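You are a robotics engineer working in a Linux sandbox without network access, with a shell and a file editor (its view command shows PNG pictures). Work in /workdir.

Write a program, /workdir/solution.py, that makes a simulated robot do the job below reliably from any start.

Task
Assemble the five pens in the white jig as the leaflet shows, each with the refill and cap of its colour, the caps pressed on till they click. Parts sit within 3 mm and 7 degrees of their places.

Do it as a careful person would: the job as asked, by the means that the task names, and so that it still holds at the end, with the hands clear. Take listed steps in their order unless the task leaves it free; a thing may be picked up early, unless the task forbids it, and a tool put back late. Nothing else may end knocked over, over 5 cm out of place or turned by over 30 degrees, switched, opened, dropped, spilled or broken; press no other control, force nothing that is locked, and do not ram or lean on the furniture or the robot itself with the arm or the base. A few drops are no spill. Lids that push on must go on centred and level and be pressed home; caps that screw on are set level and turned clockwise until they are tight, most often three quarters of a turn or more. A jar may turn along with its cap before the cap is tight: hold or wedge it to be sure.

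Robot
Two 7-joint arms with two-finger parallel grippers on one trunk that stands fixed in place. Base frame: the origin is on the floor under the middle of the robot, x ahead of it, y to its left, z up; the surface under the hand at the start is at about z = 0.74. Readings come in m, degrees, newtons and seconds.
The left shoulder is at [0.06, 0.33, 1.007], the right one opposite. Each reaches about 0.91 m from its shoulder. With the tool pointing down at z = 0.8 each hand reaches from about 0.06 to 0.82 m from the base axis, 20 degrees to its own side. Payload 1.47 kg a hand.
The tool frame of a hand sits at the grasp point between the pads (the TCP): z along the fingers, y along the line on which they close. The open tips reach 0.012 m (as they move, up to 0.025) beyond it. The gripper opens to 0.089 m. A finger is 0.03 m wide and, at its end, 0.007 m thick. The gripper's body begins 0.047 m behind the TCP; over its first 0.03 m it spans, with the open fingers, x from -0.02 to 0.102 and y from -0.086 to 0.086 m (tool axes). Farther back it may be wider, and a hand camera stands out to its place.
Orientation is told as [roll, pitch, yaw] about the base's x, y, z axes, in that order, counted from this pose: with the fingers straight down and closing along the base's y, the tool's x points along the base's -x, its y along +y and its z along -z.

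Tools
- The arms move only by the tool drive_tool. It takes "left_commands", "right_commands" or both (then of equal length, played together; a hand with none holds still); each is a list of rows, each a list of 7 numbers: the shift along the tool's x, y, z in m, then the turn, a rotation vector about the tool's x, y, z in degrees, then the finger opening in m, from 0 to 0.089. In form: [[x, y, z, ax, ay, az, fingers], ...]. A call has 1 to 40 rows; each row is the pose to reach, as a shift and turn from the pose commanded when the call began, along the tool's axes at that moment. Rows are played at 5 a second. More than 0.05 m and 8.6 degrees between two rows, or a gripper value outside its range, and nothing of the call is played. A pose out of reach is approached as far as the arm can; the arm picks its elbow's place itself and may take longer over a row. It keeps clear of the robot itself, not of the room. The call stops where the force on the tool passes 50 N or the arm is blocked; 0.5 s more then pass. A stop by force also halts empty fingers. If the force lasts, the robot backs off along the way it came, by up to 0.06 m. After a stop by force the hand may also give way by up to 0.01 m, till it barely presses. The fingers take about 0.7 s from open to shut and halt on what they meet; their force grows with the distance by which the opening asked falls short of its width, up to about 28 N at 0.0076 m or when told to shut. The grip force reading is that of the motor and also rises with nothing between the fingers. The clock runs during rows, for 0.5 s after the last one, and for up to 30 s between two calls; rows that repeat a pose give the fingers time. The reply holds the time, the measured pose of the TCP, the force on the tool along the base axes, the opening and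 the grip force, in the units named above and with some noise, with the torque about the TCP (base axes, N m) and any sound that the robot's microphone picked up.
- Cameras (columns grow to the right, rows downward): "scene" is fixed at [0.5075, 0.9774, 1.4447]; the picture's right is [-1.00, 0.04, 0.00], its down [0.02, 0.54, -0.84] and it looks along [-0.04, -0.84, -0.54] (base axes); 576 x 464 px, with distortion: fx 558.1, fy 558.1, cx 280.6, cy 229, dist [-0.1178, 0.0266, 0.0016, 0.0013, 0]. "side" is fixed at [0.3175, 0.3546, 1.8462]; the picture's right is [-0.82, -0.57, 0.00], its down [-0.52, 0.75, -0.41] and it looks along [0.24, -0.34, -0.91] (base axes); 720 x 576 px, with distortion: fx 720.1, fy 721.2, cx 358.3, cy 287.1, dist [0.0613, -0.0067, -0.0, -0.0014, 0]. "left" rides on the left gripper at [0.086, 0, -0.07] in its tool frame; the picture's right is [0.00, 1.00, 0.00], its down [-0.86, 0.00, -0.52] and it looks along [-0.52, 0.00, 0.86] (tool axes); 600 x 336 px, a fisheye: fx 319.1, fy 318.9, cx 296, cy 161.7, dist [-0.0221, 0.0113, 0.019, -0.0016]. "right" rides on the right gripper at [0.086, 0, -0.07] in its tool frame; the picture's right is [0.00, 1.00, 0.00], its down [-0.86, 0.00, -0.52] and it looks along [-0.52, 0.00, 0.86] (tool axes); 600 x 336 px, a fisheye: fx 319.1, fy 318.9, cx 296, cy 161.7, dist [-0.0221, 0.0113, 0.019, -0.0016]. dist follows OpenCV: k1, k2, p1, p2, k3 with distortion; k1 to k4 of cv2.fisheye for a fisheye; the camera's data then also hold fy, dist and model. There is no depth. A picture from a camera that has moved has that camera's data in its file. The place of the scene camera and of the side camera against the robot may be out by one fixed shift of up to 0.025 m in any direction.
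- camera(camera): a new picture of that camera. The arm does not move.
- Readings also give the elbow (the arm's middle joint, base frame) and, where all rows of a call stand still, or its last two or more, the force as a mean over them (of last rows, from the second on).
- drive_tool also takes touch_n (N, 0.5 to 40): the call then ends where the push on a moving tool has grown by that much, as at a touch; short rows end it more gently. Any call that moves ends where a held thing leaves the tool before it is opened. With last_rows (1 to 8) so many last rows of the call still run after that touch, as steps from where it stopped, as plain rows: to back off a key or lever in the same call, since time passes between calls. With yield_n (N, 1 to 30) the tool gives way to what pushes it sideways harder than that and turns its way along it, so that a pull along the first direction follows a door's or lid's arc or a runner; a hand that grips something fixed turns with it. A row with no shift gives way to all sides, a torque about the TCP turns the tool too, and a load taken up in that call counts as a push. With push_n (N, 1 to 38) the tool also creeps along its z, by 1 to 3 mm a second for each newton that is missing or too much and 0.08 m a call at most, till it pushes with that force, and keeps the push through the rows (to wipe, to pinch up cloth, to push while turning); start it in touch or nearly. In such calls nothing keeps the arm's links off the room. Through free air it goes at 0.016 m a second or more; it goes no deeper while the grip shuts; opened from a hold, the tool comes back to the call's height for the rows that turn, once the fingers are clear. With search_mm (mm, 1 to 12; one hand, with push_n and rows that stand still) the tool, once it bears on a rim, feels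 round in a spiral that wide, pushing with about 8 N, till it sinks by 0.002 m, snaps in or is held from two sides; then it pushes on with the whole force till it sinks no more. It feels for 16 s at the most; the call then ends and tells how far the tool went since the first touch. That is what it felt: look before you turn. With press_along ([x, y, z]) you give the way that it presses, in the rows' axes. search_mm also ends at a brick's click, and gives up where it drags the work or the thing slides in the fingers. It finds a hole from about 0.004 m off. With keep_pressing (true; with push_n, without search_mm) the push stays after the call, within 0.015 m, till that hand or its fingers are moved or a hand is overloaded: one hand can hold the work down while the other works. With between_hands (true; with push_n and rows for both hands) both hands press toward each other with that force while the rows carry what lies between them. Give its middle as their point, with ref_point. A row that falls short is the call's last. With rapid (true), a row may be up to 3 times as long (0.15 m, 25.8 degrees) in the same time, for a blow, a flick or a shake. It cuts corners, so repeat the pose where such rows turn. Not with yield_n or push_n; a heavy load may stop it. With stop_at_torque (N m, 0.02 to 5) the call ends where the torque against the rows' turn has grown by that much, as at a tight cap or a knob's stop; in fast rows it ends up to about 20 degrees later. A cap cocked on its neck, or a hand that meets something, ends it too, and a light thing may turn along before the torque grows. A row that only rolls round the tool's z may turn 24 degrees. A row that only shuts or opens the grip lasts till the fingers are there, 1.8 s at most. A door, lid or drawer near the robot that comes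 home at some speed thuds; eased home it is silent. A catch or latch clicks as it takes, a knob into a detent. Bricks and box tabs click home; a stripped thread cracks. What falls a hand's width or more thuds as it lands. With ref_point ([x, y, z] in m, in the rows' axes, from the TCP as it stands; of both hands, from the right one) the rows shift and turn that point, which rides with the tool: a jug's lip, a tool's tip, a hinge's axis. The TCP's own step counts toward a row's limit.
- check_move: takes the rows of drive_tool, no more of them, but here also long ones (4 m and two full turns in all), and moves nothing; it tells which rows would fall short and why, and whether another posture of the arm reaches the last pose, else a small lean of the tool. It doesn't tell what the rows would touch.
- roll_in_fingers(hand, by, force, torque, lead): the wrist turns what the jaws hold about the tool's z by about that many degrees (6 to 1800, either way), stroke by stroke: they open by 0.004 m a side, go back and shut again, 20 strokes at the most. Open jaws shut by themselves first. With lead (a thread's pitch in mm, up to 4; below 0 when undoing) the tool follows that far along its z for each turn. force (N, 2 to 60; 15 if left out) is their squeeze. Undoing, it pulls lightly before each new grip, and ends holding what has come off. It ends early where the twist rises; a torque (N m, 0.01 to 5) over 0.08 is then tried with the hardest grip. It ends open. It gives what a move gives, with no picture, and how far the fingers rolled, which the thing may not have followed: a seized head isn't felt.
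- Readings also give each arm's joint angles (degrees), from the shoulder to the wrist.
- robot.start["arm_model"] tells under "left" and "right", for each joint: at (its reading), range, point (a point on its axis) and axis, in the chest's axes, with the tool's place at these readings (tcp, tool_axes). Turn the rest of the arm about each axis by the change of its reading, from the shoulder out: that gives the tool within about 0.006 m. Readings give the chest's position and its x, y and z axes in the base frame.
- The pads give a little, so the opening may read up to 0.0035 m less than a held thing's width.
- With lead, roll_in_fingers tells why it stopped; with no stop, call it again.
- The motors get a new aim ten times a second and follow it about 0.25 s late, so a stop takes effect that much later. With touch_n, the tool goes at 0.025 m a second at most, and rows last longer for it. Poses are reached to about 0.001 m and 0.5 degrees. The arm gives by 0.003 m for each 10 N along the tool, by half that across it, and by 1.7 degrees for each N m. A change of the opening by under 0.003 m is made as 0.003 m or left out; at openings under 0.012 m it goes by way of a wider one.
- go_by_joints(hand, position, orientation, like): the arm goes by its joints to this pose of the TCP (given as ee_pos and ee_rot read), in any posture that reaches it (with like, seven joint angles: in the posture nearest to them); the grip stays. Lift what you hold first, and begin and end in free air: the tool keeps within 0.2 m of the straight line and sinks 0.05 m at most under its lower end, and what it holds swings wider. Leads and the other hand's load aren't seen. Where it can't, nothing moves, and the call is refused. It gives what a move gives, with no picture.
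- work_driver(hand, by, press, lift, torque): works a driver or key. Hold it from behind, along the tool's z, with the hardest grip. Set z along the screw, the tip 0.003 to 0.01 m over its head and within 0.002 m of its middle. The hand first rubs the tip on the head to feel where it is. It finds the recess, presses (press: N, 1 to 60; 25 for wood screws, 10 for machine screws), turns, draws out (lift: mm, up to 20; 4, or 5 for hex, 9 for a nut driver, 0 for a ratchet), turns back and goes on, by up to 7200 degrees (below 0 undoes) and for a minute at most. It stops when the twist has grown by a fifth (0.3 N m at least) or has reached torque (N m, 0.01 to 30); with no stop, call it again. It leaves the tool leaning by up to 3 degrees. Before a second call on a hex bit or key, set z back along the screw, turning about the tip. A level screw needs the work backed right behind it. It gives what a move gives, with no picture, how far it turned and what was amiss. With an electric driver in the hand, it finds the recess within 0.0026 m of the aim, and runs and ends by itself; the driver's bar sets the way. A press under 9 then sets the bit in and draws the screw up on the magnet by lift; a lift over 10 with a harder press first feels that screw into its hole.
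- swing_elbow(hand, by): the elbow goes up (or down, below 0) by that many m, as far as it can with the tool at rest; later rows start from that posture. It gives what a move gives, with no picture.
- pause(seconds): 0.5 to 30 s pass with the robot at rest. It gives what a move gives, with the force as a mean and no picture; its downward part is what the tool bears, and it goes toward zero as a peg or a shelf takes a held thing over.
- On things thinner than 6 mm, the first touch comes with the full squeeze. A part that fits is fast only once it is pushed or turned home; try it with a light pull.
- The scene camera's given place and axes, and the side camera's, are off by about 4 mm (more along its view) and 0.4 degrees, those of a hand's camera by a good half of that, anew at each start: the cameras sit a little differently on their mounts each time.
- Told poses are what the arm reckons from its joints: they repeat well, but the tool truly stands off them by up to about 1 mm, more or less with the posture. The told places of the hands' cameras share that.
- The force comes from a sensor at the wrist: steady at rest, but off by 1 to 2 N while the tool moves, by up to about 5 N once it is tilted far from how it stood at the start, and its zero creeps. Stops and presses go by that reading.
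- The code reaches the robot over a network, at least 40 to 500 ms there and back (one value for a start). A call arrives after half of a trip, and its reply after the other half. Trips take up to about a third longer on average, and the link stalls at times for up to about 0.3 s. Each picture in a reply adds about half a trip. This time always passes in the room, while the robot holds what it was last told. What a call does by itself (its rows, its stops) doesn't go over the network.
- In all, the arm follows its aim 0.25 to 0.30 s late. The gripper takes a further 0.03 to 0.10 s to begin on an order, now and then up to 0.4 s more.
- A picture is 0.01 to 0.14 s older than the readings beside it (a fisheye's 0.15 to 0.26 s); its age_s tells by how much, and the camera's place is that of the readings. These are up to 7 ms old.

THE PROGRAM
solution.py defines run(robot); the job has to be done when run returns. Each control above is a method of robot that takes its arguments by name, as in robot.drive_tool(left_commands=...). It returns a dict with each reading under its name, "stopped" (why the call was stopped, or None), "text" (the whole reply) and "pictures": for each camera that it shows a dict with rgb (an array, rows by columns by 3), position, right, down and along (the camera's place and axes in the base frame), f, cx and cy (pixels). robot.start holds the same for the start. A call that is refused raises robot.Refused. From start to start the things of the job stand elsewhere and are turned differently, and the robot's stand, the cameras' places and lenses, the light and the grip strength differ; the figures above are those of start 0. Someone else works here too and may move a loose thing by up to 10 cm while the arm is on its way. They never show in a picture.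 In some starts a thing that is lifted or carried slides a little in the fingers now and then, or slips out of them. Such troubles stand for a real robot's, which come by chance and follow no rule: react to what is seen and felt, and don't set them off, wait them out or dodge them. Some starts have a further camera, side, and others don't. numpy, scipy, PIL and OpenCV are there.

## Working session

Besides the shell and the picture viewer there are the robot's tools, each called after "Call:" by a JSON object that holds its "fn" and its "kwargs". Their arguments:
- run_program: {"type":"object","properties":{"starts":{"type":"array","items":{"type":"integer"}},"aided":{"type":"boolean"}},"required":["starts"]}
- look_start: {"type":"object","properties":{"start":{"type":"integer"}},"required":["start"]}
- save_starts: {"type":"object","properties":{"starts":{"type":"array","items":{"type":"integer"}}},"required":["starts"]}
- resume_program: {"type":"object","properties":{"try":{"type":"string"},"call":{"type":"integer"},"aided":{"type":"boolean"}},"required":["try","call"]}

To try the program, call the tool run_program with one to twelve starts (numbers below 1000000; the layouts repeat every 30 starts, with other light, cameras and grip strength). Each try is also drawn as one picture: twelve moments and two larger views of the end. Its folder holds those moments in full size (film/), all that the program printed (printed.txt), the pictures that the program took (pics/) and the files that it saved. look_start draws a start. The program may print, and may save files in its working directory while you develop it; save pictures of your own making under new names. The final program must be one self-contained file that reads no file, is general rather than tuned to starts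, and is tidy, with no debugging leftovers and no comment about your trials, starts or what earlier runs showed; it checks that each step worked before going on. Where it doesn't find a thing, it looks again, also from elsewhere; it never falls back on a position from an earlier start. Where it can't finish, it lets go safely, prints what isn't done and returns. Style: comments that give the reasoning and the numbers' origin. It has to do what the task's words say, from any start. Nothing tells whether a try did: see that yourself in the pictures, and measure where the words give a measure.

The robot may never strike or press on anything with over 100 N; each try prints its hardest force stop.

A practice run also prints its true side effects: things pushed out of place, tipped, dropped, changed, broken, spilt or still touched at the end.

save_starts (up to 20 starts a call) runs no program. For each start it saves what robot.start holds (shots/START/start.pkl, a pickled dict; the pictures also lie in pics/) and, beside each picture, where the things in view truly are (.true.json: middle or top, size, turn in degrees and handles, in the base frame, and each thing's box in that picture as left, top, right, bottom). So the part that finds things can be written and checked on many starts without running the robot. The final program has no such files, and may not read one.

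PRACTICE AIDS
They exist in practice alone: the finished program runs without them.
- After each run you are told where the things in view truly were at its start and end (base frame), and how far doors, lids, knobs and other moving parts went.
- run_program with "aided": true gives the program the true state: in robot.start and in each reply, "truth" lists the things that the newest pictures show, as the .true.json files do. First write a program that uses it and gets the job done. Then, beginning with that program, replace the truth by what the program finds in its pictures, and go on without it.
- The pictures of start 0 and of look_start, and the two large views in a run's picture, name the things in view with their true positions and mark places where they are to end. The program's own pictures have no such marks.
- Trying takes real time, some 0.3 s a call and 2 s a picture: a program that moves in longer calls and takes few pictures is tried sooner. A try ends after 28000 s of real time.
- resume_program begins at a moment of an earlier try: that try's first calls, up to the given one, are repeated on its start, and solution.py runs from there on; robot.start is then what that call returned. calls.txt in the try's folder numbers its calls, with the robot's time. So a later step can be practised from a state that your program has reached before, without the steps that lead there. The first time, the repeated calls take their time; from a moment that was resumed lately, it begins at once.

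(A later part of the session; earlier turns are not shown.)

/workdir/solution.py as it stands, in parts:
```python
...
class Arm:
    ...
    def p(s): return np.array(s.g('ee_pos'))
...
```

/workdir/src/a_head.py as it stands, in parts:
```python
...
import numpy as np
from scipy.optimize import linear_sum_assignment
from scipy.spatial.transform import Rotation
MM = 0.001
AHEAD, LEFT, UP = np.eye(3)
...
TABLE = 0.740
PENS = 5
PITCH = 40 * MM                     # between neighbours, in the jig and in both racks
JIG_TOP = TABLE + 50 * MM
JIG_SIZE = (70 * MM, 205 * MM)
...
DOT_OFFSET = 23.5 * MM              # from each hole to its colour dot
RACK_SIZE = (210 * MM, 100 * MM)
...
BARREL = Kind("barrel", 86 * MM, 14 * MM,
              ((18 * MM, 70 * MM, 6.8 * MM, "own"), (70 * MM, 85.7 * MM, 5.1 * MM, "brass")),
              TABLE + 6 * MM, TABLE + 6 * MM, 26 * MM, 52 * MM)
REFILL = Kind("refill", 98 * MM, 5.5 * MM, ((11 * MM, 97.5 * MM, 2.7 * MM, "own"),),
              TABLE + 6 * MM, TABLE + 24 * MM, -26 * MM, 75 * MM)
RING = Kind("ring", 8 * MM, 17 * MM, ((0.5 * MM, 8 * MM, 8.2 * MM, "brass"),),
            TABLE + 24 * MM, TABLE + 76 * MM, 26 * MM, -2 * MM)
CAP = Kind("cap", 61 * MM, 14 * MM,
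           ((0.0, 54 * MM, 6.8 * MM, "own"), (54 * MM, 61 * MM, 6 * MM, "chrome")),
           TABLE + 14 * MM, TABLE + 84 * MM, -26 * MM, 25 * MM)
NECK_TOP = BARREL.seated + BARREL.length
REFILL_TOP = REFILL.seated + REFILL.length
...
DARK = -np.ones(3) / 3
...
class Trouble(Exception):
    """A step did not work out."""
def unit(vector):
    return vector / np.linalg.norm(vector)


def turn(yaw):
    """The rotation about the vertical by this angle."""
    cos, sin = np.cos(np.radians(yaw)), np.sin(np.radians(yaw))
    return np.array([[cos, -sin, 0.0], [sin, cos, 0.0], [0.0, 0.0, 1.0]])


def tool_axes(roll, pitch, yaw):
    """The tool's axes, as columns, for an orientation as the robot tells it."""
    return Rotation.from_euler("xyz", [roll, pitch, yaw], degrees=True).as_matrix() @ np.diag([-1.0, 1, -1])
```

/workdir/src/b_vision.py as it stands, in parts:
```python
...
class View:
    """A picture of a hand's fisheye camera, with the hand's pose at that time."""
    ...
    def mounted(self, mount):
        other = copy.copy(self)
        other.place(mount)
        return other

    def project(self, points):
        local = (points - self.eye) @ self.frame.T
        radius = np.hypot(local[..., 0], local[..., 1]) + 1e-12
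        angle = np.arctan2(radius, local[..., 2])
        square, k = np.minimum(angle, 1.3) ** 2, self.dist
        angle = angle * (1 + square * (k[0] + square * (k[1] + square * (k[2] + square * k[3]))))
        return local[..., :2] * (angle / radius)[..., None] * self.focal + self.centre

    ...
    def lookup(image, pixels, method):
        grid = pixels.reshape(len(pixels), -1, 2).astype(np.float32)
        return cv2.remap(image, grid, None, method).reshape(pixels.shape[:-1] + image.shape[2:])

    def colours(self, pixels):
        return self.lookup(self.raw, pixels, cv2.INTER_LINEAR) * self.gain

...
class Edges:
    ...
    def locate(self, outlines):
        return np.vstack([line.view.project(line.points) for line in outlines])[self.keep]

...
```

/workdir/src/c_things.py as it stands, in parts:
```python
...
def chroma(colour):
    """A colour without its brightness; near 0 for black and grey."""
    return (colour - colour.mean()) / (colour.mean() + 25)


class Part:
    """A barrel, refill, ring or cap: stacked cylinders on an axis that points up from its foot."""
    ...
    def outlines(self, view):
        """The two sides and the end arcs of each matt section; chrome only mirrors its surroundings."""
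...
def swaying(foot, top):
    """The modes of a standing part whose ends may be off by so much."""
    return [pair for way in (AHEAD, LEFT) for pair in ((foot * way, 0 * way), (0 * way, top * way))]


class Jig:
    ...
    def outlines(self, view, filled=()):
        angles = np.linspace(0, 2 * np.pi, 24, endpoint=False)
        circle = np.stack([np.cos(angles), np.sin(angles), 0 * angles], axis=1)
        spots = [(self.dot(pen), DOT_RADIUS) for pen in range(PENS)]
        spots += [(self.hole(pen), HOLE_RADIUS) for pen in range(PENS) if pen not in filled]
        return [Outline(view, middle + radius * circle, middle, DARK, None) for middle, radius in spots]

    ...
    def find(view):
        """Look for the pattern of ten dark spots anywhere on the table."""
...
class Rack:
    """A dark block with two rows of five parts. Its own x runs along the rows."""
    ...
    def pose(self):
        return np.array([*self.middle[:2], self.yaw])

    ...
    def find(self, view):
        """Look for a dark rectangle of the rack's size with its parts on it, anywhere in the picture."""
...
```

```bash
cd /workdir && cat > src/d_hand.py <<'E'
# ---------------------------------------------------------------- the hands
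SHOULDER = np.array([0.06, 0.33, 1.007])            # the left one; the right one lies opposite
# From the arm model: the wrist's centre lies 0.247 m behind the TCP and 0.076 m
# toward the shoulder, and the stretched arm holds it 0.649 m from the shoulder.
WRIST_BACK, WRIST_ASIDE, REACH = 0.247, 0.076, 0.632


def hand_points(opening):
    """Points on the parts of a hand that come near the work, in the tool frame."""
    half = opening / 2 / MM
    # Up the outside of a finger, in mm: (half width in x, y, z).
    finger = np.array([(15, half, 25), (15, half + 7, 25), (15, half + 7, 17), (9, half + 14, 17),
                       (9, half + 14, -14), (13, half + 16, -16), (13, half + 53, -39)])
    rows = np.vstack([np.linspace(a, b, 7) for a, b in zip(finger, finger[1:])])
    fingers = [(across * x, side * y, z) for x, y, z in rows for across in np.linspace(-1, 1, 7) for side in (-1, 1)]
    body = np.mgrid[-30:31:10, -55:56:10, -47:-46].reshape(3, -1).T
    camera = np.mgrid[60:105:7, -21:22:7, -55:-54].reshape(3, -1).T
    return np.vstack([fingers, body, camera]) * MM


class Hand:
    """One arm with its gripper and camera."""

    def __init__(self, cell, name):
        self.cell, self.name = cell, name
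        self.side = 1 if name == "left" else -1
        self.shoulder = SHOULDER * [1, self.side, 1]
        self.asked = WIDE
        self.mount, self.gain = np.zeros(6), None
        self.jig = None             # as this hand sees it: the two arms differ by about a millimetre

    def read(self, what):
        return self.cell.reading[f"{self.name}_{what}"]

    @property
    def position(self):
        return np.array(self.read("ee_pos"))

    @property
    def axes(self):
        return tool_axes(*self.read("ee_rot"))

    @property
    def opening(self):
        return self.read("opening")

    @property
    def load(self):
        """The force with which the work pushes the tool up."""
        return self.read("contact_force")[2]

    def bearing(self, point):
        """The direction from the shoulder to a point."""
        return np.degrees(np.arctan2(*(point - self.shoulder)[1::-1]))

    def stretch(self, position, axes):
        """How far the wrist's centre lies from the shoulder in this pose."""
        way = position - WRIST_BACK * axes[:, 2] - self.shoulder
        return np.linalg.norm(way - WRIST_ASIDE * unit(way - (way @ axes[:, 2]) * axes[:, 2]))

    def within_reach(self, position, axes):
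        """The position, drawn toward the shoulder as far as need be."""
        inward = unit((self.shoulder - position) * [1, 1, 0])
        while self.stretch(position, axes) > REACH:
            position = position + 5 * MM * inward
        return position

    def drive(self, rows, **guards):
        rows = [[float(value) for value in (*row, self.asked)] for row in rows]
        self.cell.reading = self.cell.robot.drive_tool(**{f"{self.name}_commands": rows}, **guards)
        return self.cell.reading["stopped"]

    def row(self, position, axes):
        """The row that leads from the present pose to this one."""
        return [*self.axes.T @ (position - self.position),
                *Rotation.from_matrix(self.axes.T @ axes).as_rotvec(degrees=True)]

    def follow(self, poses, step=40 * MM, **guards):
        """Go through these (position, axes) on straight lines. Returns why it stopped, if it did."""
        path, (position, axes) = [], (self.position, self.axes)
        for goal, goal_axes in poses:
            swing = Rotation.from_matrix(axes.T @ goal_axes).as_rotvec(degrees=True)
            count = int(max(np.linalg.norm(goal - position) / step, np.linalg.norm(swing) / 8)) + 1
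            for share in np.arange(1, count + 1) / count:
                path.append((position + share * (goal - position),
                             axes @ Rotation.from_rotvec(share * swing, degrees=True).as_matrix()))
            position, axes = goal, goal_axes
        path += [path[-1]] * 2      # the arm follows late, and the pictures later still
        for start in range(0, len(path), 40):
            stopped = self.drive([self.row(*pose) for pose in path[start:start + 40]], **guards)
            if stopped:
                return stopped
        return None

    def go(self, position, axes, via=(), step=40 * MM, precise=False):
        """Move through free air, and check the arrival."""
        stopped = self.follow([*via, (position, axes)], step)
        for _ in range(2):
            row = self.row(position, axes)
            miss, slant = np.linalg.norm(row[:3]), np.linalg.norm(row[3:])
            if stopped or (miss < (0.3 * MM if precise else 2 * MM) and slant < (0.4 if precise else 1.5)):
                break
            stopped = self.follow([(position, axes)], step)
        if stopped or np.linalg.norm(self.position - position) > 5 * MM:
            raise Trouble(f"the {self.name} hand did not reach {position.round(3)}: {stopped}")

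    def rise(self, height, step=20 * MM):
        """Straight up, if the TCP is lower."""
        if self.position[2] < height - MM:
            self.follow([(self.position + (height - self.position[2]) * UP, self.axes)], step)

    def grip(self, opening):
        self.asked = opening
        self.drive([[0] * 6])

    def look(self):
        picture = self.cell.robot.camera(camera=self.name)["pictures"][self.name]
        view = View(picture, self.position, self.axes, self.opening, self.mount, self.gain)
        if self.gain is None:       # the grey table fills most of a first, wide view
            self.gain = view.gain = 110 / np.median(view.raw[view.free > 0], axis=0)
        return view

    def park(self):
        """Out of the other hand's way, beside the own shoulder."""
        self.rise(0.98)
        place = np.array([0.36, self.side * 0.40, 1.06])
        self.go(place, tool_axes(0, 0, self.bearing(place) - 25))


E
cat > src/e_work.py <<'E'
# ---------------------------------------------------------------- the work
# A hold is how a part lies in the fingers: its foot and its axis in the tool frame.
Hold = namedtuple("Hold", "foot axis")
GAP = 10 * MM                       # the fingers open this much wider than a part
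HOVER = 20 * MM                     # a part is looked at this far above what it goes onto

# What a part has to pass first on its way down, and what stands highest while it is carried.
ENTRY = {BARREL: JIG_TOP, REFILL: NECK_TOP, RING: REFILL_TOP, CAP: REFILL_TOP}
HIGHEST = {BARREL: REFILL.stored + REFILL.length, REFILL: REFILL_TOP, RING: REFILL_TOP,
           CAP: CAP.seated + CAP.length}


def planned_hold(kind, lean):
    """The part upright through the middle of the pads, with the tool leaning outward."""
    axes = tool_axes(0, -lean, 0)
    depth = FINGERTIP if kind is not RING else FINGERTIP - 2 * MM * np.sin(np.radians(lean))
    return Hold(axes.T @ (-kind.tips * UP) + [0, 0, depth - 8 * MM * np.sin(np.radians(lean))], axes.T @ UP)


def carrying(hold, foot, yaw):
    """The tool's pose that holds the part upright with its foot at this place."""
    axes = tool_axes(0, -np.degrees(np.arctan2(hold.axis[0], -hold.axis[2])), yaw)
    return foot - axes @ hold.foot, axes


def level(point, height):
    return np.array([point[0], point[1], height])


class Cell:
    """The work place: the robot, the jig and racks, and what has been set so far."""

    def __init__(self, robot):
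        self.robot, self.reading = robot, robot.start
        self.left, self.right = Hand(self, "left"), Hand(self, "right")
        self.rack = None
        self.built = []             # the parts that are in the jig

    def in_pen(self, kind, pen):
        return next((part for part in self.built if part.kind is kind and part.pen == pen), None)

    # ---- finding things

    def search(self, hand, find, spots, what):
        """Look down on the table from one spot after the other until find(view) gives something."""
        hand.rise(0.98)
        hand.asked = WIDE
        for x, y, height in spots:
            place = np.array([x, y, height])
            axes = tool_axes(0, 0, min(hand.bearing(place) - 10, 0))
            hand.go(hand.within_reach(place, axes), axes)
            view = hand.look()
            found = find(view)
            if found:
                return found, view
        raise Trouble(f"{what} is nowhere to be seen")

    def calibrate(self, hand):
        """Find the jig, then the camera's true place on the hand from views of it all round."""
        spots = [(x, hand.side * y, 1.02) for x in (0.53, 0.62, 0.43) for y in (0.04, -0.08, 0.16)]
        jig, _ = self.search(hand, Jig.find, spots, "the jig")
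        yaw = hand.bearing(jig.middle) - 8
        low = hand.within_reach(level(jig.middle, 0.92) - 0.02 * turn(yaw)[:, 0], tool_axes(0, 0, yaw))
        # Turns on the spot show the tool's axis; height and lean tell shift from tilt.
        poses = [(low, tool_axes(0, 0, yaw - swing)) for swing in (0, 45, 90)]
        poses += [(low + 0.09 * UP - 0.03 * turn(yaw)[:, 0], tool_axes(0, 0, yaw - 20)),
                  (low - 0.03 * UP, tool_axes(0, -25, yaw)), (low - 0.03 * UP, tool_axes(0, 0, yaw))]
        views = []
        for position, axes in poses:
            hand.go(hand.within_reach(position, axes), axes)
            views.append(hand.look())
        # The told mount is a few mm out, so the jig is first fitted to each view by itself.
        seen = [jig.moved(*fit(lambda values: (jig.moved(*values).outlines(view), ()), [4 * MM, 4 * MM, 1])[0])
                for view in views]
        mount, jig = self.adjust(views, seen)

        def trace(values):
            moved = jig.moved(*values[6:])
            return [line for view in views for line in moved.outlines(view.mounted(mount + values[:6]))], ()

        values, support = fit(trace, [2 * MM] * 3 + [0.3] * 3 + [2 * MM] * 2 + [0.5], search=False)
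        if support < 0.7:
            raise Trouble(f"the {hand.name} camera's views of the jig do not agree")
        hand.mount, hand.jig = mount + values[:6], jig.moved(*values[6:])
        view = views[0].mounted(hand.mount)
        white = [hand.jig.dot(pen) + PITCH / 2 * LEFT for pen in range(1, PENS)]
        hand.gain = view.gain = 150 / np.median(view.lookup(view.raw, view.project(np.array(white)),
                                                            cv2.INTER_LINEAR), axis=0)
        return view.colours(view.project(np.array([hand.jig.dot(pen) for pen in range(PENS)])))

    @staticmethod
    def adjust(views, seen):
        """The mount and the one jig that explain where the jig appeared in each view."""
        def spots(jig):
            return np.array([place(pen) for place in (jig.hole, jig.dot) for pen in range(PENS)])

        def misfit(values):
            points = spots(seen[0].moved(*values[6:]))
            return np.concatenate([(view.mounted(values[:6]).project(points) - view.project(spots(jig))).ravel()
                                   for view, jig in zip(views, seen)] + [values / spread])

        spread = np.array([3 * MM] * 3 + [0.3] * 3 + [5 * MM] * 2 + [1])
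        values = least_squares(misfit, np.zeros(9), x_scale=spread, loss="soft_l1").x
        return values[:6], seen[0].moved(*values[6:])

    def find_rack(self, hand):
        """Search for the rack, nearest to its last known place first; then look at it closely."""
        rack = self.rack
        spots = [(x, hand.side * y, 1.04) for y in (0.22, 0.34, 0.10) for x in (0.50, 0.62, 0.38)]
        if rack.middle[0]:
            spots.insert(0, (rack.middle[0] - 0.06, rack.middle[1], 1.04))
        self.search(hand, rack.find, spots, "the rack")
        # Seen from aside of the rows, the parts do not hide each other.
        yaw = min(rack.yaw - 45, hand.bearing(rack.middle) - 10)
        axes = tool_axes(0, 0, yaw)
        hand.go(hand.within_reach(level(rack.middle, 0.96) - 0.02 * turn(yaw)[:, 0], axes), axes)
        view = hand.look()
        if not (rack.follow(view) or rack.find(view)):
            raise Trouble("the rack is lost again")
        return view

    def read_colours(self, view, dots):
        """Give each barrel, refill and cap the pen whose dot has its colour."""
        for kind in (BARREL, REFILL, CAP):
            parts = [part for part in self.rack.parts if part.kind is kind]
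            if not parts:
                continue
            paints = [part.paint(view, self.rack.parts) for part in parts]
            if min(map(len, paints)) < 4:
                raise Trouble(f"a {kind.name} is hidden")
            unlike = np.array([[np.linalg.norm(chroma(np.median(paint, axis=0)) - chroma(dot)) for dot in dots]
                               for paint in paints])
            for row, pen in zip(*linear_sum_assignment(unlike)):
                if unlike[row].argmin() != pen:
                    raise Trouble(f"the colour of a {kind.name} is unclear")
                colour = chroma(dots[pen])
                parts[row].pen = pen
                parts[row].tint = unit(colour) if np.linalg.norm(colour) > 0.15 else DARK

    # ---- planning

    def clearance(self, hand, points, but):
        """The least distance from these points to the table, the blocks and the standing parts."""
        least = points[:, 2].min() - TABLE
        for middle, yaw, size in ((self.rack.middle, self.rack.yaw, RACK_SIZE),
                                  (hand.jig.middle - DOT_OFFSET / 2 * AHEAD, hand.jig.yaw, JIG_SIZE)):
            local = (points - middle) @ turn(yaw)
            beside = (np.abs(local[:, :2]) - np.array(size) / 2).max(axis=1)
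            least = min(least, np.maximum(beside, local[:, 2]).min())
        for part in self.rack.parts + self.built:
            if not but(part):
                beside = np.linalg.norm(points[:, :2] - part.top[:2], axis=1) - part.kind.width / 2
                least = min(least, np.maximum(beside, points[:, 2] - part.top[2]).min())
        return least

    def cost(self, hand, part, hold, foot, yaw, but):
        """How awkward it is to hold the part at this place with this yaw."""
        position, axes = carrying(hold, foot, yaw)
        high = position + (self.carry_height(part.kind) - foot[2]) * UP
        strain = hand.stretch(high, axes) - REACH
        # The last joint ends where the yaw passes the arm's bearing; the elbow then has to swing.
        twist = yaw - hand.bearing(foot) + 8
        if strain > 10 * MM or twist > 42:
            return np.inf
        room = self.clearance(hand, position + hand_points(part.kind.width + GAP) @ axes.T, but)
        return (max(strain, 0) / MM * 5 + max(twist, 0) * 0.3 + abs(twist + 10) * 0.02
                + max(4 - room / MM, 0) * 8 + max(8 - room / MM, 0) * 0.5)

    @staticmethod
    def carry_height(kind):
        return HIGHEST[kind] + HOVER

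    def plan(self, hand, part):
        """The lean for the grip, the yaw at the rack and the yaw at the jig."""
        seat = level(hand.jig.hole(part.pen), part.kind.seated)
        yaws = np.arange(-130, 61, 5)
        best = (np.inf,)
        for lean in range(0, 36, 4):
            if lean * 0.4 > best[0]:
                break
            hold = planned_hold(part.kind, lean)
            if part.kind is CAP:
                # The clip points along the rack, and has to point away from the dot. Both yaws
                # are thus off by the same angle; past 25 degrees the clip would meet a pad.
                takes, puts = (block.yaw + np.arange(-25, 26, 5) for block in (self.rack, hand.jig))
            else:
                takes = puts = yaws
            take = np.array([self.cost(hand, part, hold, part.foot, yaw, lambda other: other is part)
                             for yaw in takes])
            put = np.array([self.cost(hand, part, hold, seat, yaw,
                                      lambda other: other is part or (other in self.built and other.pen == part.pen))
                            for yaw in puts])
            if part.kind is CAP:
                take = put = (take + put + np.abs(puts - hand.jig.yaw) * 0.1) / 2
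            best = min(best, (take.min() + put.min() + lean * 0.4, lean, takes[take.argmin()], puts[put.argmin()]))
        if not np.isfinite(best[0]):
            raise Trouble(f"{part} is out of reach")
        return best[1:]

    # ---- picking

    def sight_in_rack(self, hand, part):
        """Measure the part in a new picture. False if the rack is no longer where it was."""
        view = hand.look()
        return self.rack.follow(view) and part.locate(view, swaying(0.3 * MM, 1.5 * MM), self.rack.parts) > SEEN

    def pick(self, hand, part):
        """Take the part from its rack. Returns its hold and the yaw to set it down with."""
        kind = part.kind
        for _ in range(4):
            lean, take, put = self.plan(hand, part)
            hold = planned_hold(kind, lean)
            position, axes = carrying(hold, part.foot, take)
            above = position + (kind.length - kind.tips + 15 * MM) * UP
            over = level(position, max(above[2], HIGHEST[kind] + HOVER + FINGERTIP))
            hand.asked = kind.width + GAP
            hand.go(above, axes, via=[(level(hand.position, max(hand.position[2], over[2])), hand.axes), (over, axes)])
            if self.sight_in_rack(hand, part):
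                position, axes = carrying(hold, level(part.at(kind.tips + 10 * MM), part.foot[2]), take)
                hand.go(level(position, above[2]), axes, precise=True)
                touched = hand.follow([(position, axes)], 4 * MM, touch_n=4)
                # The rack may have been moved meanwhile, so the fingers shut only on what is seen between them.
                before = part.top
                if not touched and self.sight_in_rack(hand, part) and np.linalg.norm(part.top - before) < 3 * MM:
                    hand.grip(0)
                    if abs(hand.opening - kind.width) < 2 * MM:
                        self.rack.parts.remove(part)
                        flat = [1, 0, 1]    # the pads centre it
                        return Hold(flat * (hand.axes.T @ (part.foot - hand.position)),
                                    unit(flat * (hand.axes.T @ part.axis))), put
                    hand.grip(kind.width + GAP)
            self.find_rack(hand)
        raise Trouble(f"{part} could not be gripped")

    # ---- setting

    def sight_pen(self, hand, view, pen, held=()):
        """Measure the hole of a pen and what stands in it. Returns the hole's middle."""
        filled = [part.pen for part in self.built]
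        around = self.built + list(held)
        values, support = fit(lambda values: (hand.jig.moved(*values, 0).outlines(view, filled), around), [MM, MM])
        hole = hand.jig.moved(*values * (support > SEEN), 0).hole(pen)
        barrel, refill, ring = (self.in_pen(kind, pen) for kind in (BARREL, REFILL, RING))
        if barrel:
            # A barrel rocks in its hole, and a refill leans on the neck.
            barrel.foot, barrel.axis = level(hole, BARREL.seated), UP
            if barrel.locate(view, swaying(0.7 * MM, 1.5 * MM), around) < SEEN:
                raise Trouble(f"{barrel} is not seen in the jig")
        if ring:
            ring.foot, ring.axis = barrel.at(RING.seated - BARREL.seated), barrel.axis
        if refill:
            refill.foot, refill.axis = barrel.at(REFILL.seated - BARREL.seated), barrel.axis
            if refill.locate(view, swaying(0.7 * MM, 3 * MM), around) < SEEN:
                raise Trouble(f"{refill} is not seen in its barrel")
        return hole

    def sight_held(self, hand, view, part, hold):
        """Measure how the part lies in the fingers now."""
        part.foot, part.axis, part.sunk = hand.position + hand.axes @ hold.foot, hand.axes @ hold.axis, -np.inf
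        side = hand.axes[:, 1]
        across = np.cross(side, part.axis)
        rock = 0.02 * part.kind.length
        modes = [(MM * across, MM * across), (rock * across, 0 * UP), (0.3 * MM * UP, 0.3 * MM * UP),
                 (0.4 * MM * side, 0.4 * MM * side), (0.3 * rock * side, 0 * UP)]
        if part.locate(view, modes) < SEEN:
            raise Trouble(f"{part} is not seen in the fingers")
        return Hold(hand.axes.T @ (part.foot - hand.position), hand.axes.T @ part.axis)

    def way_in(self, part, hole):
        """The way of the part's foot, from above what it has to pass down to its seat."""
        kind = part.kind
        if kind is BARREL:
            return [level(hole, JIG_TOP + 5 * MM), level(hole, kind.seated - 2 * MM)]
        neck = self.in_pen(BARREL, part.pen).top
        if kind is REFILL:
            return [neck + 5 * MM * UP, neck - 20 * MM * UP, level(hole, kind.seated - 2 * MM)]
        # Ring and cap first catch the leaning refill's top, then draw it to the barrel's axis.
        top = self.in_pen(REFILL, part.pen).top
        catch = level(0.8 * top + 0.2 * neck, REFILL_TOP)
        return [catch + 5 * MM * UP, catch - 6 * MM * UP, neck + 8 * MM * UP, level(neck, kind.seated - 2 * MM)]

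    def set_down(self, hand, part, hold, yaw):
        """Carry the part to its pen and lower it to its seat. Returns the hole's middle and the hold."""
        kind = part.kind
        hole = hand.jig.hole(part.pen)
        high = self.carry_height(kind)
        hand.rise(hand.position[2] + high - kind.stored)
        via = [carrying(hold, level(hole, high), yaw)]
        for attempt in range(7):
            hand.go(*carrying(hold, level(hole, ENTRY[kind] + HOVER), yaw), via=via, step=30 * MM)
            via = []
            if abs(hand.opening - kind.width) > 2 * MM:
                raise Trouble(f"{part} has left the fingers")
            view = hand.look()
            hold = self.sight_held(hand, view, part, hold)
            hole = self.sight_pen(hand, view, part.pen, [part])
            # After two misses the aim itself is in doubt, so the tries go round it.
            aside = turn(100 * attempt)[:, 0] * (1.2 * MM if attempt > 1 else 0)
            poses = [carrying(hold, foot + aside, yaw) for foot in self.way_in(part, hole)]
            hand.go(*poses[0], precise=True)
            hand.follow(poses[1:], 2.5 * MM, touch_n=4)
            short = (hand.position + hand.axes @ hold.foot)[2] - kind.seated
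            if short < 4 * MM:
                return hole, hold
            hand.rise(poses[0][0][2], 10 * MM)
        raise Trouble(f"{part} does not go into its place")

    def nudge(self, hand, position, axes, down):
        """A step down or up that also takes back how far the arm has given way sideways."""
        hand.drive([hand.row(level(position, hand.position[2] - down), axes)] * 2)
        return self.reading.get("heard") == "snap"

    def press(self, hand, position, axes, limit):
        """Push down in steps of about 2 N till the click or this force; then take the load off."""
        zero, start, clicked = hand.load, hand.position[2], False
        for _ in range(25):
            clicked = self.nudge(hand, position, axes, 2 * MM)
            if clicked or hand.load - zero > limit or start - hand.position[2] > 8 * MM:
                break
        for _ in range(6):
            if hand.load - zero < 2:
                break
            clicked |= self.nudge(hand, position, axes, -min(0.6 * (hand.load - zero), 6) * MM)
        return clicked

    def assemble(self, hand, part):
        kind = part.kind
        hold, yaw = self.pick(hand, part)
        hole, hold = self.set_down(hand, part, hold, yaw)
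        upright = carrying(hold, level(hole, kind.seated), yaw)
        if kind is CAP:
            if not self.press(hand, *upright, 30):
                raise Trouble(f"{part} did not click")
        if kind is not REFILL:
            hand.follow([(level(upright[0], hand.position[2]), upright[1])])
        hand.grip(kind.width + GAP)
        hand.rise(max(kind.seated + kind.length, ENTRY[kind]) + 15 * MM + FINGERTIP)
        part.foot, part.axis = level(hole, kind.seated), UP
        part.sunk = {BARREL: JIG_TOP, REFILL: NECK_TOP}.get(kind, 0) - kind.seated
        self.built.append(part)
        view = hand.look()
        if kind is not CAP:
            self.sight_pen(hand, view, part.pen)
        if kind in (RING, CAP) and part.locate(view, swaying(MM, MM if kind is RING else 2 * MM), self.built) < SEEN:
            raise Trouble(f"{part} is not on its seat")

    def work(self, hand, rack):
        """Set all the parts of one rack, kind by kind, the nearest first."""
        self.rack = rack
        dots = self.calibrate(hand)
        self.read_colours(self.find_rack(hand), dots)
        for part in list(rack.parts):
            self.assemble(hand, part)
        hand.park()


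def run(robot):
    cell = Cell(robot)
    try:
        cell.right.park()
        cell.work(cell.left, Rack((BARREL, REFILL), TABLE + 36 * MM))
        cell.work(cell.right, Rack((RING, CAP), TABLE + 14 * MM))
    except Trouble as trouble:
        print("Not finished:", trouble)
E
sed -i 's/from scipy.optimize import linear_sum_assignment/from scipy.optimize import least_squares, linear_sum_assignment/' src/a_head.py
cat > src/z_dev.py <<'E'


# ======== development hooks (not part of the final program)
import pickle, time, traceback, functools
_N=[0]; _CELL=[None]; _TRUTH=[None]
def _f(v):
    if isinstance(v,Hold): return f"foot {np.round(v.foot*1000,1)} lean {np.degrees(np.arctan2(v.axis[0],-v.axis[2])):.1f} side {np.degrees(v.axis[1]):.1f}"
    if isinstance(v,tuple): return '('+', '.join(_f(a) for a in v)+')'
    if isinstance(v,np.ndarray): return str(v.round(4)).replace('\n','')
    if isinstance(v,View): return 'view'
    if isinstance(v,float): return '%.4g'%v
    return str(v)
def _log(*a): print('%6.1f'%_CELL[0].reading['time_s'],*a)
_init=Cell.__init__
def _i(self,robot): _init(self,robot); _CELL[0]=self
Cell.__init__=_i
def _look(self):
    r=self.cell.robot.camera(camera=self.name); picture=r['pictures'][self.name]; _TRUTH[0]=r.get('truth')
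    view=View(picture,self.position,self.axes,self.opening,self.mount,self.gain)
    if self.gain is None: self.gain=view.gain=110/np.median(view.raw[view.free>0],axis=0)
    _N[0]+=1
    def pl(ps): return [(p.kind.name,p.slot,p.pen,p.foot,p.axis,p.sunk,p.tint) for p in ps]
    c=self.cell
    pickle.dump(dict(picture=picture,position=self.position,axes=self.axes,opening=self.opening,mount=self.mount,gain=self.gain,truth=r.get('truth'),hand=self.name,
        jig=self.jig and (*self.jig.middle[:2],self.jig.yaw),built=pl(c.built),rack=c.rack and (c.rack.pose,c.rack.middle[2],pl(c.rack.parts))),open('v%03d.pkl'%_N[0],'wb'))
    _log('   look',_N[0],_f(self.position),self.read('ee_rot'))
    return view
Hand.look=_look
_drive=Hand.drive
def _d(self,rows,**g):
    s=_drive(self,rows,**g); r=self.cell.reading
    if s or g or r.get('heard') or abs(self.load)>3: _log('   drive',len(rows),g,_f(self.position),self.read('ee_rot'),'F',self.read('contact_force'),'op',self.opening,(s or '')[:70],r.get('heard') or '')
    return s
Hand.drive=_d
_loc=Part.locate
def _l(self,view,modes,others=(),**k):
    f,t=self.foot,self.top; s=_loc(self,view,modes,others,**k); e=''
    for th in _TRUTH[0] or []:
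        if self.kind.name in th['name'] and 'centre' in th and np.linalg.norm(np.array(th['centre'])-self.at(self.kind.length/2))<0.015:
            e=f"true-est {np.round((np.array(th['centre'])-self.at(self.kind.length/2))*1000,1)} tilt {th['tilt']}"
    _log('   locate',self,'%.2f'%s,'dfoot',np.round((self.foot-f)*1000,1),'dtop',np.round((self.top-t)*1000,1),'tilt %.1f'%np.degrees(np.arccos(self.axis[2])),e)
    return s
Part.locate=_l
def _wrap(cls,name,after=None):
    f=getattr(cls,name)
    def g(self,*a,**k):
        r=f(self,*a,**k); _log(name,*[str(x) for x in a if isinstance(x,Part)],'->',_f(r),after(self,*a) if after else ''); return r
    setattr(cls,name,g)
for n in ('plan','pick','sight_held','set_down','press','assemble'): _wrap(Cell,n)
_wrap(Cell,'calibrate',lambda s,h:(_f(h.mount),_f(h.jig.middle),_f(h.jig.yaw),_f(h.gain)))
_wrap(Cell,'read_colours',lambda s,*a:[p.pen for p in s.rack.parts])
_wrap(Rack,'find',lambda s,*a:_f(s.pose)); _wrap(Rack,'follow',lambda s,*a:_f(s.pose))
_ti=Trouble.__init__
def _t(self,*a): _ti(self,*a); _log('TROUBLE',*a)
Trouble.__init__=_t
E
cat > build.sh <<'E'
#!/bin/bash
cd /workdir
if [ "$1" = final ]; then cat src/[a-y]_*.py > solution.py; else cat src/[a-z]_*.py > solution.py; fi
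python3 -c "import ast;ast.parse(open('solution.py').read())" && wc -l solution.py
E
chmod +x build.sh; ./build.sh
```

```text
1052 solution.py
```

Call:
{"fn": "run_program", "kwargs": {"starts": [0], "aided": true}}

```text
start 0: the program ran to its end; ended at 132 s after 81 calls; force stops 0; side effects: barrel black is still touched; picture: runs/011_start0/film.png
truly, at the start (base frame, m): pen barrel middle [0.666, 0.277, 0.789], turned -78.0 degrees; pen refill middle [0.599, 0.208, 0.795], turned -78.0 degrees; centre ring middle [0.508, -0.201, 0.768], turned -92.0 degrees; pen barrel middle [0.549, 0.251, 0.789], turned -78.0 degrees; pen refill middle [0.717, 0.234, 0.795], turned -78.0 degrees; centre ring middle [0.548, -0.202, 0.768], turned -92.0 degrees; pen barrel middle [0.705, 0.286, 0.789], turned -78.0 degrees; pen refill middle [0.638, 0.217, 0.795], turned -78.0 degrees; centre ring middle [0.588, -0.203, 0.768], turned -92.0 degrees; pen barrel middle [0.588, 0.26, 0.789], turned -78.0 degrees; pen refill middle [0.56, 0.199, 0.795], turned -78.0 degrees; centre ring middle [0.628, -0.205, 0.768], turned -92.0 degrees; pen barrel middle [0.627, 0.269, 0.789], turned -78.0 degrees; pen refill middle [0.678, 0.226, 0.795], turned -78.0 degrees; centre ring middle [0.668, -0.206, 0.768], turned -92.0 degrees; pen cap middle [0.588, -0.255, 0.784], turned -92.0 degrees
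truly, at the end (base frame, m): pen barrel middle [0.666, 0.277, 0.789], turned -78.0 degrees; pen refill middle [0.599, 0.208, 0.795], turned -78.0 degrees; centre ring middle [0.508, -0.201, 0.768], turned -92.0 degrees; pen barrel middle [0.638, 0.02, 0.789], turned -97.0 degrees; pen refill middle [0.717, 0.234, 0.795], turned -78.0 degrees; centre ring middle [0.548, -0.202, 0.768], turned -92.0 degrees; pen barrel middle [0.705, 0.286, 0.789], turned -78.0 degrees; pen refill middle [0.638, 0.217, 0.795], turned -78.0 degrees; centre ring middle [0.588, -0.203, 0.768], turned -92.0 degrees; pen barrel middle [0.652, -0.042, 0.848], turned -111.0 degrees; pen refill middle [0.56, 0.199, 0.795], turned -78.0 degrees; centre ring middle [0.628, -0.205, 0.768], turned -92.0 degrees; pen barrel middle [0.627, 0.269, 0.789], turned -78.0 degrees; pen refill middle [0.678, 0.226, 0.795], turned -78.0 degrees; centre ring middle [0.668, -0.206, 0.768], turned -92.0 degrees; pen cap middle [0.588, -0.255, 0.784], turned -92.0 degrees
[-0.4  0.5  0. ] dtop [-0.1  0.1  0. ] tilt 16.3 true-est [ 0.9 -0.6  0.1] tilt 16
  80.9 sight_held the barrel of pen 4 -> foot [ 7.  -0.7 74.7] lean 8.0 side 0.3 
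  88.4    drive 23 {'touch_n': 4} [ 0.6396 -0.0576  0.8475] [0.3, -8.0, -129.7] F [0.1, -1.4, 0.9] op 0.0136 stopped in row 12 (left hand): the force on the tool changed by as muc 
  91.4    look 17 [ 0.6391 -0.0573  0.8845] [0.2, -8.0, -130.2]
  91.4    locate the barrel of pen 4 0.59 dfoot [-2.6 -3.1  1.2] dtop [-0.7 -0.8  0.4] tilt 18.0 true-est [ 1.4  0.6 -0.7] tilt 22
  91.4 sight_held the barrel of pen 4 -> foot [ 2.9 -0.6 74. ] lean 10.0 side 0.3 
  98.6    drive 23 {'touch_n': 4} [ 0.6433 -0.0529  0.8488] [-0.3, -10.0, -130.1] F [0.3, -1.1, 1.1] op 0.0136 stopped in row 10 (left hand): the force on the tool changed by as muc 
 101.4    look 18 [ 0.6441 -0.0523  0.8832] [0.4, -10.1, -129.7]
 101.4    locate the barrel of pen 4 0.57 dfoot [-1.4 -2.   1. ] dtop [-0.6 -0.8  0.5] tilt 21.2 true-est [ 2.1  1.9 -1. ] tilt 29
 101.4 sight_held the barrel of pen 4 -> foot [ 0.3 -0.4 73.4] lean 11.1 side 0.2 
 108.6    drive 23 {'touch_n': 4} [ 0.6456 -0.0502  0.8487] [-0.1, -11.1, -130.2] F [0.3, -0.9, 0.9] op 0.0136 stopped in row 10 (left hand): the force on the tool changed by as muc 
 111.4    look 19 [ 0.646  -0.0496  0.8826] [-0.1, -11.1, -129.7]
 111.4    locate the barrel of pen 4 0.53 dfoot [-2.  -1.6  1.1] dtop [-0.7 -0.5  0.4] tilt 23.4 true-est [ 3.1  2.6 -1.1] tilt 33
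 111.4 sight_held the barrel of pen 4 -> foot [-2.4 -0.9 72.8] lean 12.3 side 0.3 
 118.5    drive 23 {'touch_n': 4} [ 0.6495 -0.0482  0.8481] [0.3, -12.2, -130.2] F [0.6, -0.4, 0.7] op 0.0136 stopped in row 10 (left hand): the force on the tool changed by as muc 
 121.3    look 20 [ 0.6489 -0.0467  0.8808] [0.3, -12.2, -129.7]
 121.3    locate the barrel of pen 4 0.50 dfoot [-0.8 -1.6  0.9] dtop [-0.3 -0.7  0.4] tilt 25.2 true-est [ 3.   3.5 -1.9] tilt 37
 121.3 sight_held the barrel of pen 4 -> foot [-4.3 -0.5 72.3] lean 13.0 side 0.2 
 128.5    drive 23 {'touch_n': 4} [ 0.6516 -0.0443  0.8464] [0.3, -12.7, -129.8] F [0.2, -0.3, 0.8] op 0.0136 stopped in row 10 (left hand): the force on the tool changed by as muc 
 131.3    look 21 [ 0.6507 -0.0439  0.8801] [-0.1, -13.0, -130.2]
 131.3    locate the barrel of pen 4 0.25 dfoot [0. 0. 0.] dtop [0. 0. 0.] tilt 26.0 true-est [ 2.6  2.8 -1.2] tilt 44
 131.3 TROUBLE the barrel of pen 4 is not seen in the fingers
Not finished: the barrel of pen 4 is not seen in the fingers
```

```bash
cd /workdir && head -60 runs/011_start0/printed.txt | cut -c1-230
```

```text
   7.0    look 1 [0.5297 0.0396 1.0196] [0.0, 0.0, -41.7]
   9.5    look 2 [ 0.6209 -0.0059  0.9204] [0.2, -0.1, -39.2]
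  12.1    look 3 [ 0.6211 -0.0064  0.9201] [-0.2, -0.2, -84.1]
  14.7    look 4 [ 0.6206 -0.0068  0.92  ] [-0.1, -0.1, -129.3]
  17.9    look 5 [0.5977 0.012  1.0101] [0.1, 0.3, -59.1]
  20.4    look 6 [ 0.6216 -0.0069  0.8899] [-0.3, -25.0, -39.0]
  22.6    look 7 [ 0.621  -0.0063  0.8905] [0.1, -0.3, -39.2]
  22.6 calibrate -> [[ 33.4372  51.9303 117.9375] [117.8196  29.7472  34.7448] [ 28.0294  78.3783  47.1901] [ 27.6482  26.9208  30.3101] [148.509   72.9933  21.9757]] ('[-0.0015  0.0002 -0.005  -0.0321  0.1439 -0.0746]', '[ 0.6367
  28.7    look 8 [0.5009 0.2206 1.0405] [0.1, 0.1, -24.3]
  28.7 find -> True [ 0.6324  0.2434 12.665 ]
  32.8    look 9 [0.6155 0.2543 0.9597] [0.1, 0.1, -32.1]
  32.8 follow -> True [ 0.6318  0.2429 12.5861]
  32.8 read_colours -> None [np.int64(1), np.int64(3), np.int64(4), np.int64(0), np.int64(2), np.int64(3), np.int64(0), np.int64(2), np.int64(4), np.int64(1)]
  32.8 plan the barrel of pen 2 -> (0, -25, -45) 
  36.1    look 10 [0.548  0.2502 0.8719] [0.0, -0.1, -25.4]
  36.1 follow -> True [ 0.6317  0.243  12.3844]
  36.1    locate the barrel of pen 2 0.97 dfoot [-0. -0.  0.] dtop [ 0.1  0.  -0. ] tilt 0.1 true-est [ 1.  -0.3  0. ] tilt 0
  41.9    drive 15 {'touch_n': 4} [0.5478 0.2511 0.8233] [0.0, -0.1, -24.9] F [0.0, -0.4, -0.2] op 0.0235  
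  41.9    look 11 [0.5478 0.2511 0.8233] [0.0, -0.1, -24.9]
  41.9 follow -> True [ 0.6319  0.2429 12.4167]
  41.9    locate the barrel of pen 2 0.84 dfoot [0.1 0.1 0. ] dtop [ 0. -0. -0.] tilt 0.1 true-est [ 0.8 -0.1  0. ] tilt 0
  43.7 pick the barrel of pen 2 -> (foot [-0.2  0.  77.4] lean -0.1 side -0.0, -45) 
  49.4    look 12 [0.6368 0.0203 0.8865] [-0.1, 0.2, -44.8]
  49.4    locate the barrel of pen 2 0.79 dfoot [-0.   0.1 -0. ] dtop [ 0.1  0.2 -0. ] tilt 0.4 true-est [ 1.1  0.7 -0.1] tilt 0
  49.4 sight_held the barrel of pen 2 -> foot [-0.1  0.  77.4] lean -0.1 side 0.1 
  59.2    drive 23 {'touch_n': 4} [0.6374 0.0197 0.8233] [-0.2, 0.4, -45.1] F [-0.2, 0.2, 2.8] op 0.0139  
  59.2 set_down the barrel of pen 2 -> ([0.6367 0.0198 0.79  ], foot [-0.1  0.  77.4] lean -0.1 side 0.1) 
  63.4    look 13 [0.6364 0.0198 0.872 ] [0.2, -0.1, -45.1]
  63.4    locate the barrel of pen 2 0.97 dfoot [ 0.1 -0.2  0. ] dtop [ 0.1  0.1 -0. ] tilt 0.2 true-est [1.2 0.1 0. ] tilt 0
  63.4 assemble the barrel of pen 2 -> None 
  63.4 plan the barrel of pen 4 -> (8, -85, -130) 
  66.8    look 14 [0.5886 0.2423 0.8685] [-0.3, 8.1, -85.1]
  66.8 follow -> True [ 0.6317  0.243  12.5548]
  66.8    locate the barrel of pen 4 0.84 dfoot [ 0. -0.  0.] dtop [-0.1  0.2 -0. ] tilt 0.2 true-est [1.  0.2 0. ] tilt 0
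  72.8    drive 15 {'touch_n': 4} [0.5886 0.2424 0.8189] [0.2, 8.0, -85.0] F [0.3, -0.1, 0.2] op 0.0241  
  72.8    look 15 [0.5886 0.2424 0.8189] [0.2, 8.0, -85.0]
  72.8 follow -> True [ 0.6317  0.2429 12.5046]
  72.8    locate the barrel of pen 4 0.84 dfoot [ 0. -0.  0.] dtop [-0.1  0.1 -0. ] tilt 0.1 true-est [1.  0.3 0. ] tilt 0
  74.8 pick the barrel of pen 4 -> (foot [ 6.9 -0.  74.7] lean 8.1 side 0.0, -130) 
  80.9    look 16 [ 0.639  -0.0569  0.8855] [0.3, -8.3, -129.7]
  80.9    locate the barrel of pen 4 0.99 dfoot [-0.4  0.5  0. ] dtop [-0.1  0.1  0. ] tilt 16.3 true-est [ 0.9 -0.6  0.1] tilt 16
  80.9 sight_held the barrel of pen 4 -> foot [ 7.  -0.7 74.7] lean 8.0 side 0.3 
  88.4    drive 23 {'touch_n': 4} [ 0.6396 -0.0576  0.8475] [0.3, -8.0, -129.7] F [0.1, -1.4, 0.9] op 0.0136 stopped in row 12 (left hand): the force on the tool changed by as muc 
  91.4    look 17 [ 0.6391 -0.0573  0.8845] [0.2, -8.0, -130.2]
  91.4    locate the barrel of pen 4 0.59 dfoot [-2.6 -3.1  1.2] dtop [-0.7 -0.8  0.4] tilt 18.0 true-est [ 1.4  0.6 -0.7] tilt 22
  91.4 sight_held the barrel of pen 4 -> foot [ 2.9 -0.6 74. ] lean 10.0 side 0.3 
  98.6    drive 23 {'touch_n': 4} [ 0.6433 -0.0529  0.8488] [-0.3, -10.0, -130.1] F [0.3, -1.1, 1.1] op 0.0136 stopped in row 10 (left hand): the force on the tool changed by as muc 
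 101.4    look 18 [ 0.6441 -0.0523  0.8832] [0.4, -10.1, -129.7]
 101.4    locate the barrel of pen 4 0.57 dfoot [-1.4 -2.   1. ] dtop [-0.6 -0.8  0.5] tilt 21.2 true-est [ 2.1  1.9 -1. ] tilt 29
 101.4 sight_held the barrel of pen 4 -> foot [ 0.3 -0.4 73.4] lean 11.1 side 0.2 
 108.6    drive 23 {'touch_n': 4} [ 0.6456 -0.0502  0.8487] [-0.1, -11.1, -130.2] F [0.3, -0.9, 0.9] op 0.0136 stopped in row 10 (left hand): the force on the tool changed by as muc 
 111.4    look 19 [ 0.646  -0.0496  0.8826] [-0.1, -11.1, -129.7]
 111.4    locate the barrel of pen 4 0.53 dfoot [-2.  -1.6  1.1] dtop [-0.7 -0.5  0.4] tilt 23.4 true-est [ 3.1  2.6 -1.1] tilt 33
 111.4 sight_held the barrel of pen 4 -> foot [-2.4 -0.9 72.8] lean 12.3 side 0.3 
 118.5    drive 23 {'touch_n': 4} [ 0.6495 -0.0482  0.8481] [0.3, -12.2, -130.2] F [0.6, -0.4, 0.7] op 0.0136 stopped in row 10 (left hand): the force on the tool changed by as muc 
 121.3    look 20 [ 0.6489 -0.0467  0.8808] [0.3, -12.2, -129.7]
 121.3    locate the barrel of pen 4 0.50 dfoot [-0.8 -1.6  0.9] dtop [-0.3 -0.7  0.4] tilt 25.2 true-est [ 3.   3.5 -1.9] tilt 37
 121.3 sight_held the barrel of pen 4 -> foot [-4.3 -0.5 72.3] lean 13.0 side 0.2 
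 128.5    drive 23 {'touch_n': 4} [ 0.6516 -0.0443  0.8464] [0.3, -12.7, -129.8] F [0.2, -0.3, 0.8] op 0.0136 stopped in row 10 (left hand): the force on the tool changed by as muc 
 131.3    look 21 [ 0.6507 -0.0439  0.8801] [-0.1, -13.0, -130.2]
```

```bash
cd /workdir && python3 - <<'E'
s=open('src/e_work.py').read()
a=s.index("    axes = tool_axes(0, -lean, 0)"); b=s.index("def carrying")
s=s[:a]+'''    axis = tool_axes(0, -lean, 0).T @ UP
    gripped = min(kind.length - kind.tips, 30 * MM)
    return Hold(np.array([-axis[0] * gripped / 2, 0, FINGERTIP]) - kind.tips * axis, axis)


'''+s[b:]
s=s.replace("axes = tool_axes(0, -np.degrees(np.arctan2(hold.axis[0], -hold.axis[2])), yaw)","axes = tool_axes(0, np.degrees(np.arctan2(hold.axis[0], -hold.axis[2])), yaw)")
open('src/e_work.py','w').write(s)
s=open('src/z_dev.py').read()
s=s.replace("np.arctan2(v.axis[0],-v.axis[2])","np.arctan2(-v.axis[0],-v.axis[2])").replace("[p.pen for p in s.rack.parts]","[int(p.pen) for p in s.rack.parts]")
open('src/z_dev.py','w').write(s)
E
./build.sh
```

```text
1052 solution.py
```

Call:
{"fn": "run_program", "kwargs": {"starts": [0], "aided": true}}

```text
start 0: the program ran to its end; ended at 359 s after 207 calls; force stops 0; side effects: none; picture: runs/012_start0/film.png
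truly, at the start (base frame, m): pen barrel middle [0.666, 0.277, 0.789], turned -78.0 degrees; pen refill middle [0.599, 0.208, 0.795], turned -78.0 degrees; centre ring middle [0.508, -0.201, 0.768], turned -92.0 degrees; pen barrel middle [0.549, 0.251, 0.789], turned -78.0 degrees; pen refill middle [0.717, 0.234, 0.795], turned -78.0 degrees; centre ring middle [0.548, -0.202, 0.768], turned -92.0 degrees; pen barrel middle [0.705, 0.286, 0.789], turned -78.0 degrees; pen refill middle [0.638, 0.217, 0.795], turned -78.0 degrees; centre ring middle [0.588, -0.203, 0.768], turned -92.0 degrees; pen barrel middle [0.588, 0.26, 0.789], turned -78.0 degrees; pen refill middle [0.56, 0.199, 0.795], turned -78.0 degrees; centre ring middle [0.628, -0.205, 0.768], turned -92.0 degrees; pen barrel middle [0.627, 0.269, 0.789], turned -78.0 degrees; pen refill middle [0.678, 0.226, 0.795], turned -78.0 degrees; centre ring middle [0.668, -0.206, 0.768], turned -92.0 degrees; pen cap middle [0.588, -0.255, 0.784], turned -92.0 degrees
truly, at the end (base frame, m): pen barrel middle [0.638, 0.06, 0.789], turned -96.0 degrees; pen refill middle [0.638, 0.06, 0.813], turned -91.0 degrees; centre ring middle [0.508, -0.201, 0.768], turned -92.0 degrees; pen barrel middle [0.638, 0.02, 0.789], turned -97.0 degrees; pen refill middle [0.717, 0.234, 0.795], turned -78.0 degrees; centre ring middle [0.548, -0.202, 0.768], turned -92.0 degrees; pen barrel middle [0.638, -0.02, 0.789], turned -107.0 degrees; pen refill middle [0.638, 0.217, 0.795], turned -78.0 degrees; centre ring middle [0.588, -0.203, 0.768], turned -92.0 degrees; pen barrel middle [0.638, -0.06, 0.789], turned -102.0 degrees; pen refill middle [0.638, -0.061, 0.813], turned -94.0 degrees; centre ring middle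 [0.628, -0.205, 0.768], turned -92.0 degrees; pen barrel middle [0.638, -0.1, 0.789], turned -97.0 degrees; pen refill middle [0.678, 0.226, 0.795], turned -78.0 degrees; centre ring middle [0.668, -0.206, 0.768], turned -92.0 degrees; pen cap middle [0.588, -0.255, 0.784], turned -92.0 degrees
, -30.3]
 308.0 follow -> True [ 0.6321  0.2425 12.3416]
 308.0    locate the refill of pen 3 0.99 dfoot [0.1 0.2 0. ] dtop [ 0.2 -0.6 -0. ] tilt 0.5 true-est [0.2 0.1 0. ] tilt 1
 315.6    drive 12 {'touch_n': 4} [0.6364 0.2168 0.8451] [-0.1, -3.7, -29.8] F [-0.2, -0.4, 0.3] op 0.0157  
 315.6    look 47 [0.6364 0.2168 0.8451] [-0.1, -3.7, -29.8]
 315.6 follow -> True [ 0.6318  0.2428 12.4295]
 315.6    locate the refill of pen 3 0.42 dfoot [0. 0. 0.] dtop [0. 0. 0.] tilt 0.0 true-est [ 0.6 -0.4  0. ] tilt 1
 320.3    look 48 [0.5722 0.2429 1.0408] [-0.1, -0.1, -20.0]
 320.3 find -> True [ 0.6319  0.2421 12.3361]
 323.7    look 49 [0.6148 0.253  0.9595] [0.1, 0.1, -32.7]
 323.7 follow -> True [ 0.6322  0.2424 12.329 ]
 323.7 plan the refill of pen 3 -> (4, -30, -50) 
 326.9    look 50 [0.6372 0.2178 0.8834] [0.2, -3.7, -29.9]
 326.9 follow -> True [ 0.6318  0.2428 12.2289]
 326.9    locate the refill of pen 3 0.90 dfoot [0.1 0.2 0. ] dtop [-0.2 -0.4 -0. ] tilt 0.4 true-est [ 0.7 -0.3  0. ] tilt 1
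 334.4    drive 12 {'touch_n': 4} [0.6362 0.2179 0.8463] [-0.1, -4.4, -29.8] F [-0.2, -0.3, 0.4] op 0.0157  
 334.4    look 51 [0.6362 0.2179 0.8463] [-0.1, -4.4, -29.8]
 334.4 follow -> True [ 0.6318  0.2427 12.4715]
 334.4    locate the refill of pen 3 0.37 dfoot [0. 0. 0.] dtop [0. 0. 0.] tilt 0.0 true-est [ 0.6 -0.3  0. ] tilt 1
 339.1    look 52 [0.572  0.2425 1.0408] [0.0, -0.1, -20.0]
 339.1 find -> True [ 0.6319  0.2423 12.2085]
 342.7    look 53 [0.615  0.2539 0.9595] [0.0, 0.3, -32.7]
 342.7 follow -> True [ 0.6324  0.2422 12.3272]
 342.7 plan the refill of pen 3 -> (4, -30, -50) 
 345.9    look 54 [0.6369 0.2169 0.8837] [0.1, -3.9, -29.7]
 345.9 follow -> True [ 0.6321  0.2424 12.3851]
 345.9    locate the refill of pen 3 0.92 dfoot [0.1 0.2 0. ] dtop [ 0.1 -0.7 -0. ] tilt 0.5 true-est [0.2 0.2 0. ] tilt 1
 350.9    drive 12 {'touch_n': 4} [0.6374 0.2172 0.8458] [0.1, -3.9, -30.2] F [-0.1, -0.5, 0.5] op 0.0157  
 350.9    look 55 [0.6374 0.2172 0.8458] [0.1, -3.9, -30.2]
 350.9 follow -> True [ 0.6318  0.2427 12.4747]
 350.9    locate the refill of pen 3 0.42 dfoot [0. 0. 0.] dtop [0. 0. 0.] tilt 0.0 true-est [ 0.6 -0.3  0. ] tilt 1
 355.6    look 56 [0.5718 0.2424 1.04  ] [-0.1, 0.1, -19.7]
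 355.6 find -> True [ 0.6319  0.2422 12.3323]
 359.0    look 57 [0.6148 0.2533 0.9599] [0.1, -0.3, -32.7]
 359.0 follow -> True [ 0.6322  0.2425 12.2581]
 359.0 TROUBLE the refill of pen 3 could not be gripped
Not finished: the refill of pen 3 could not be gripped
```

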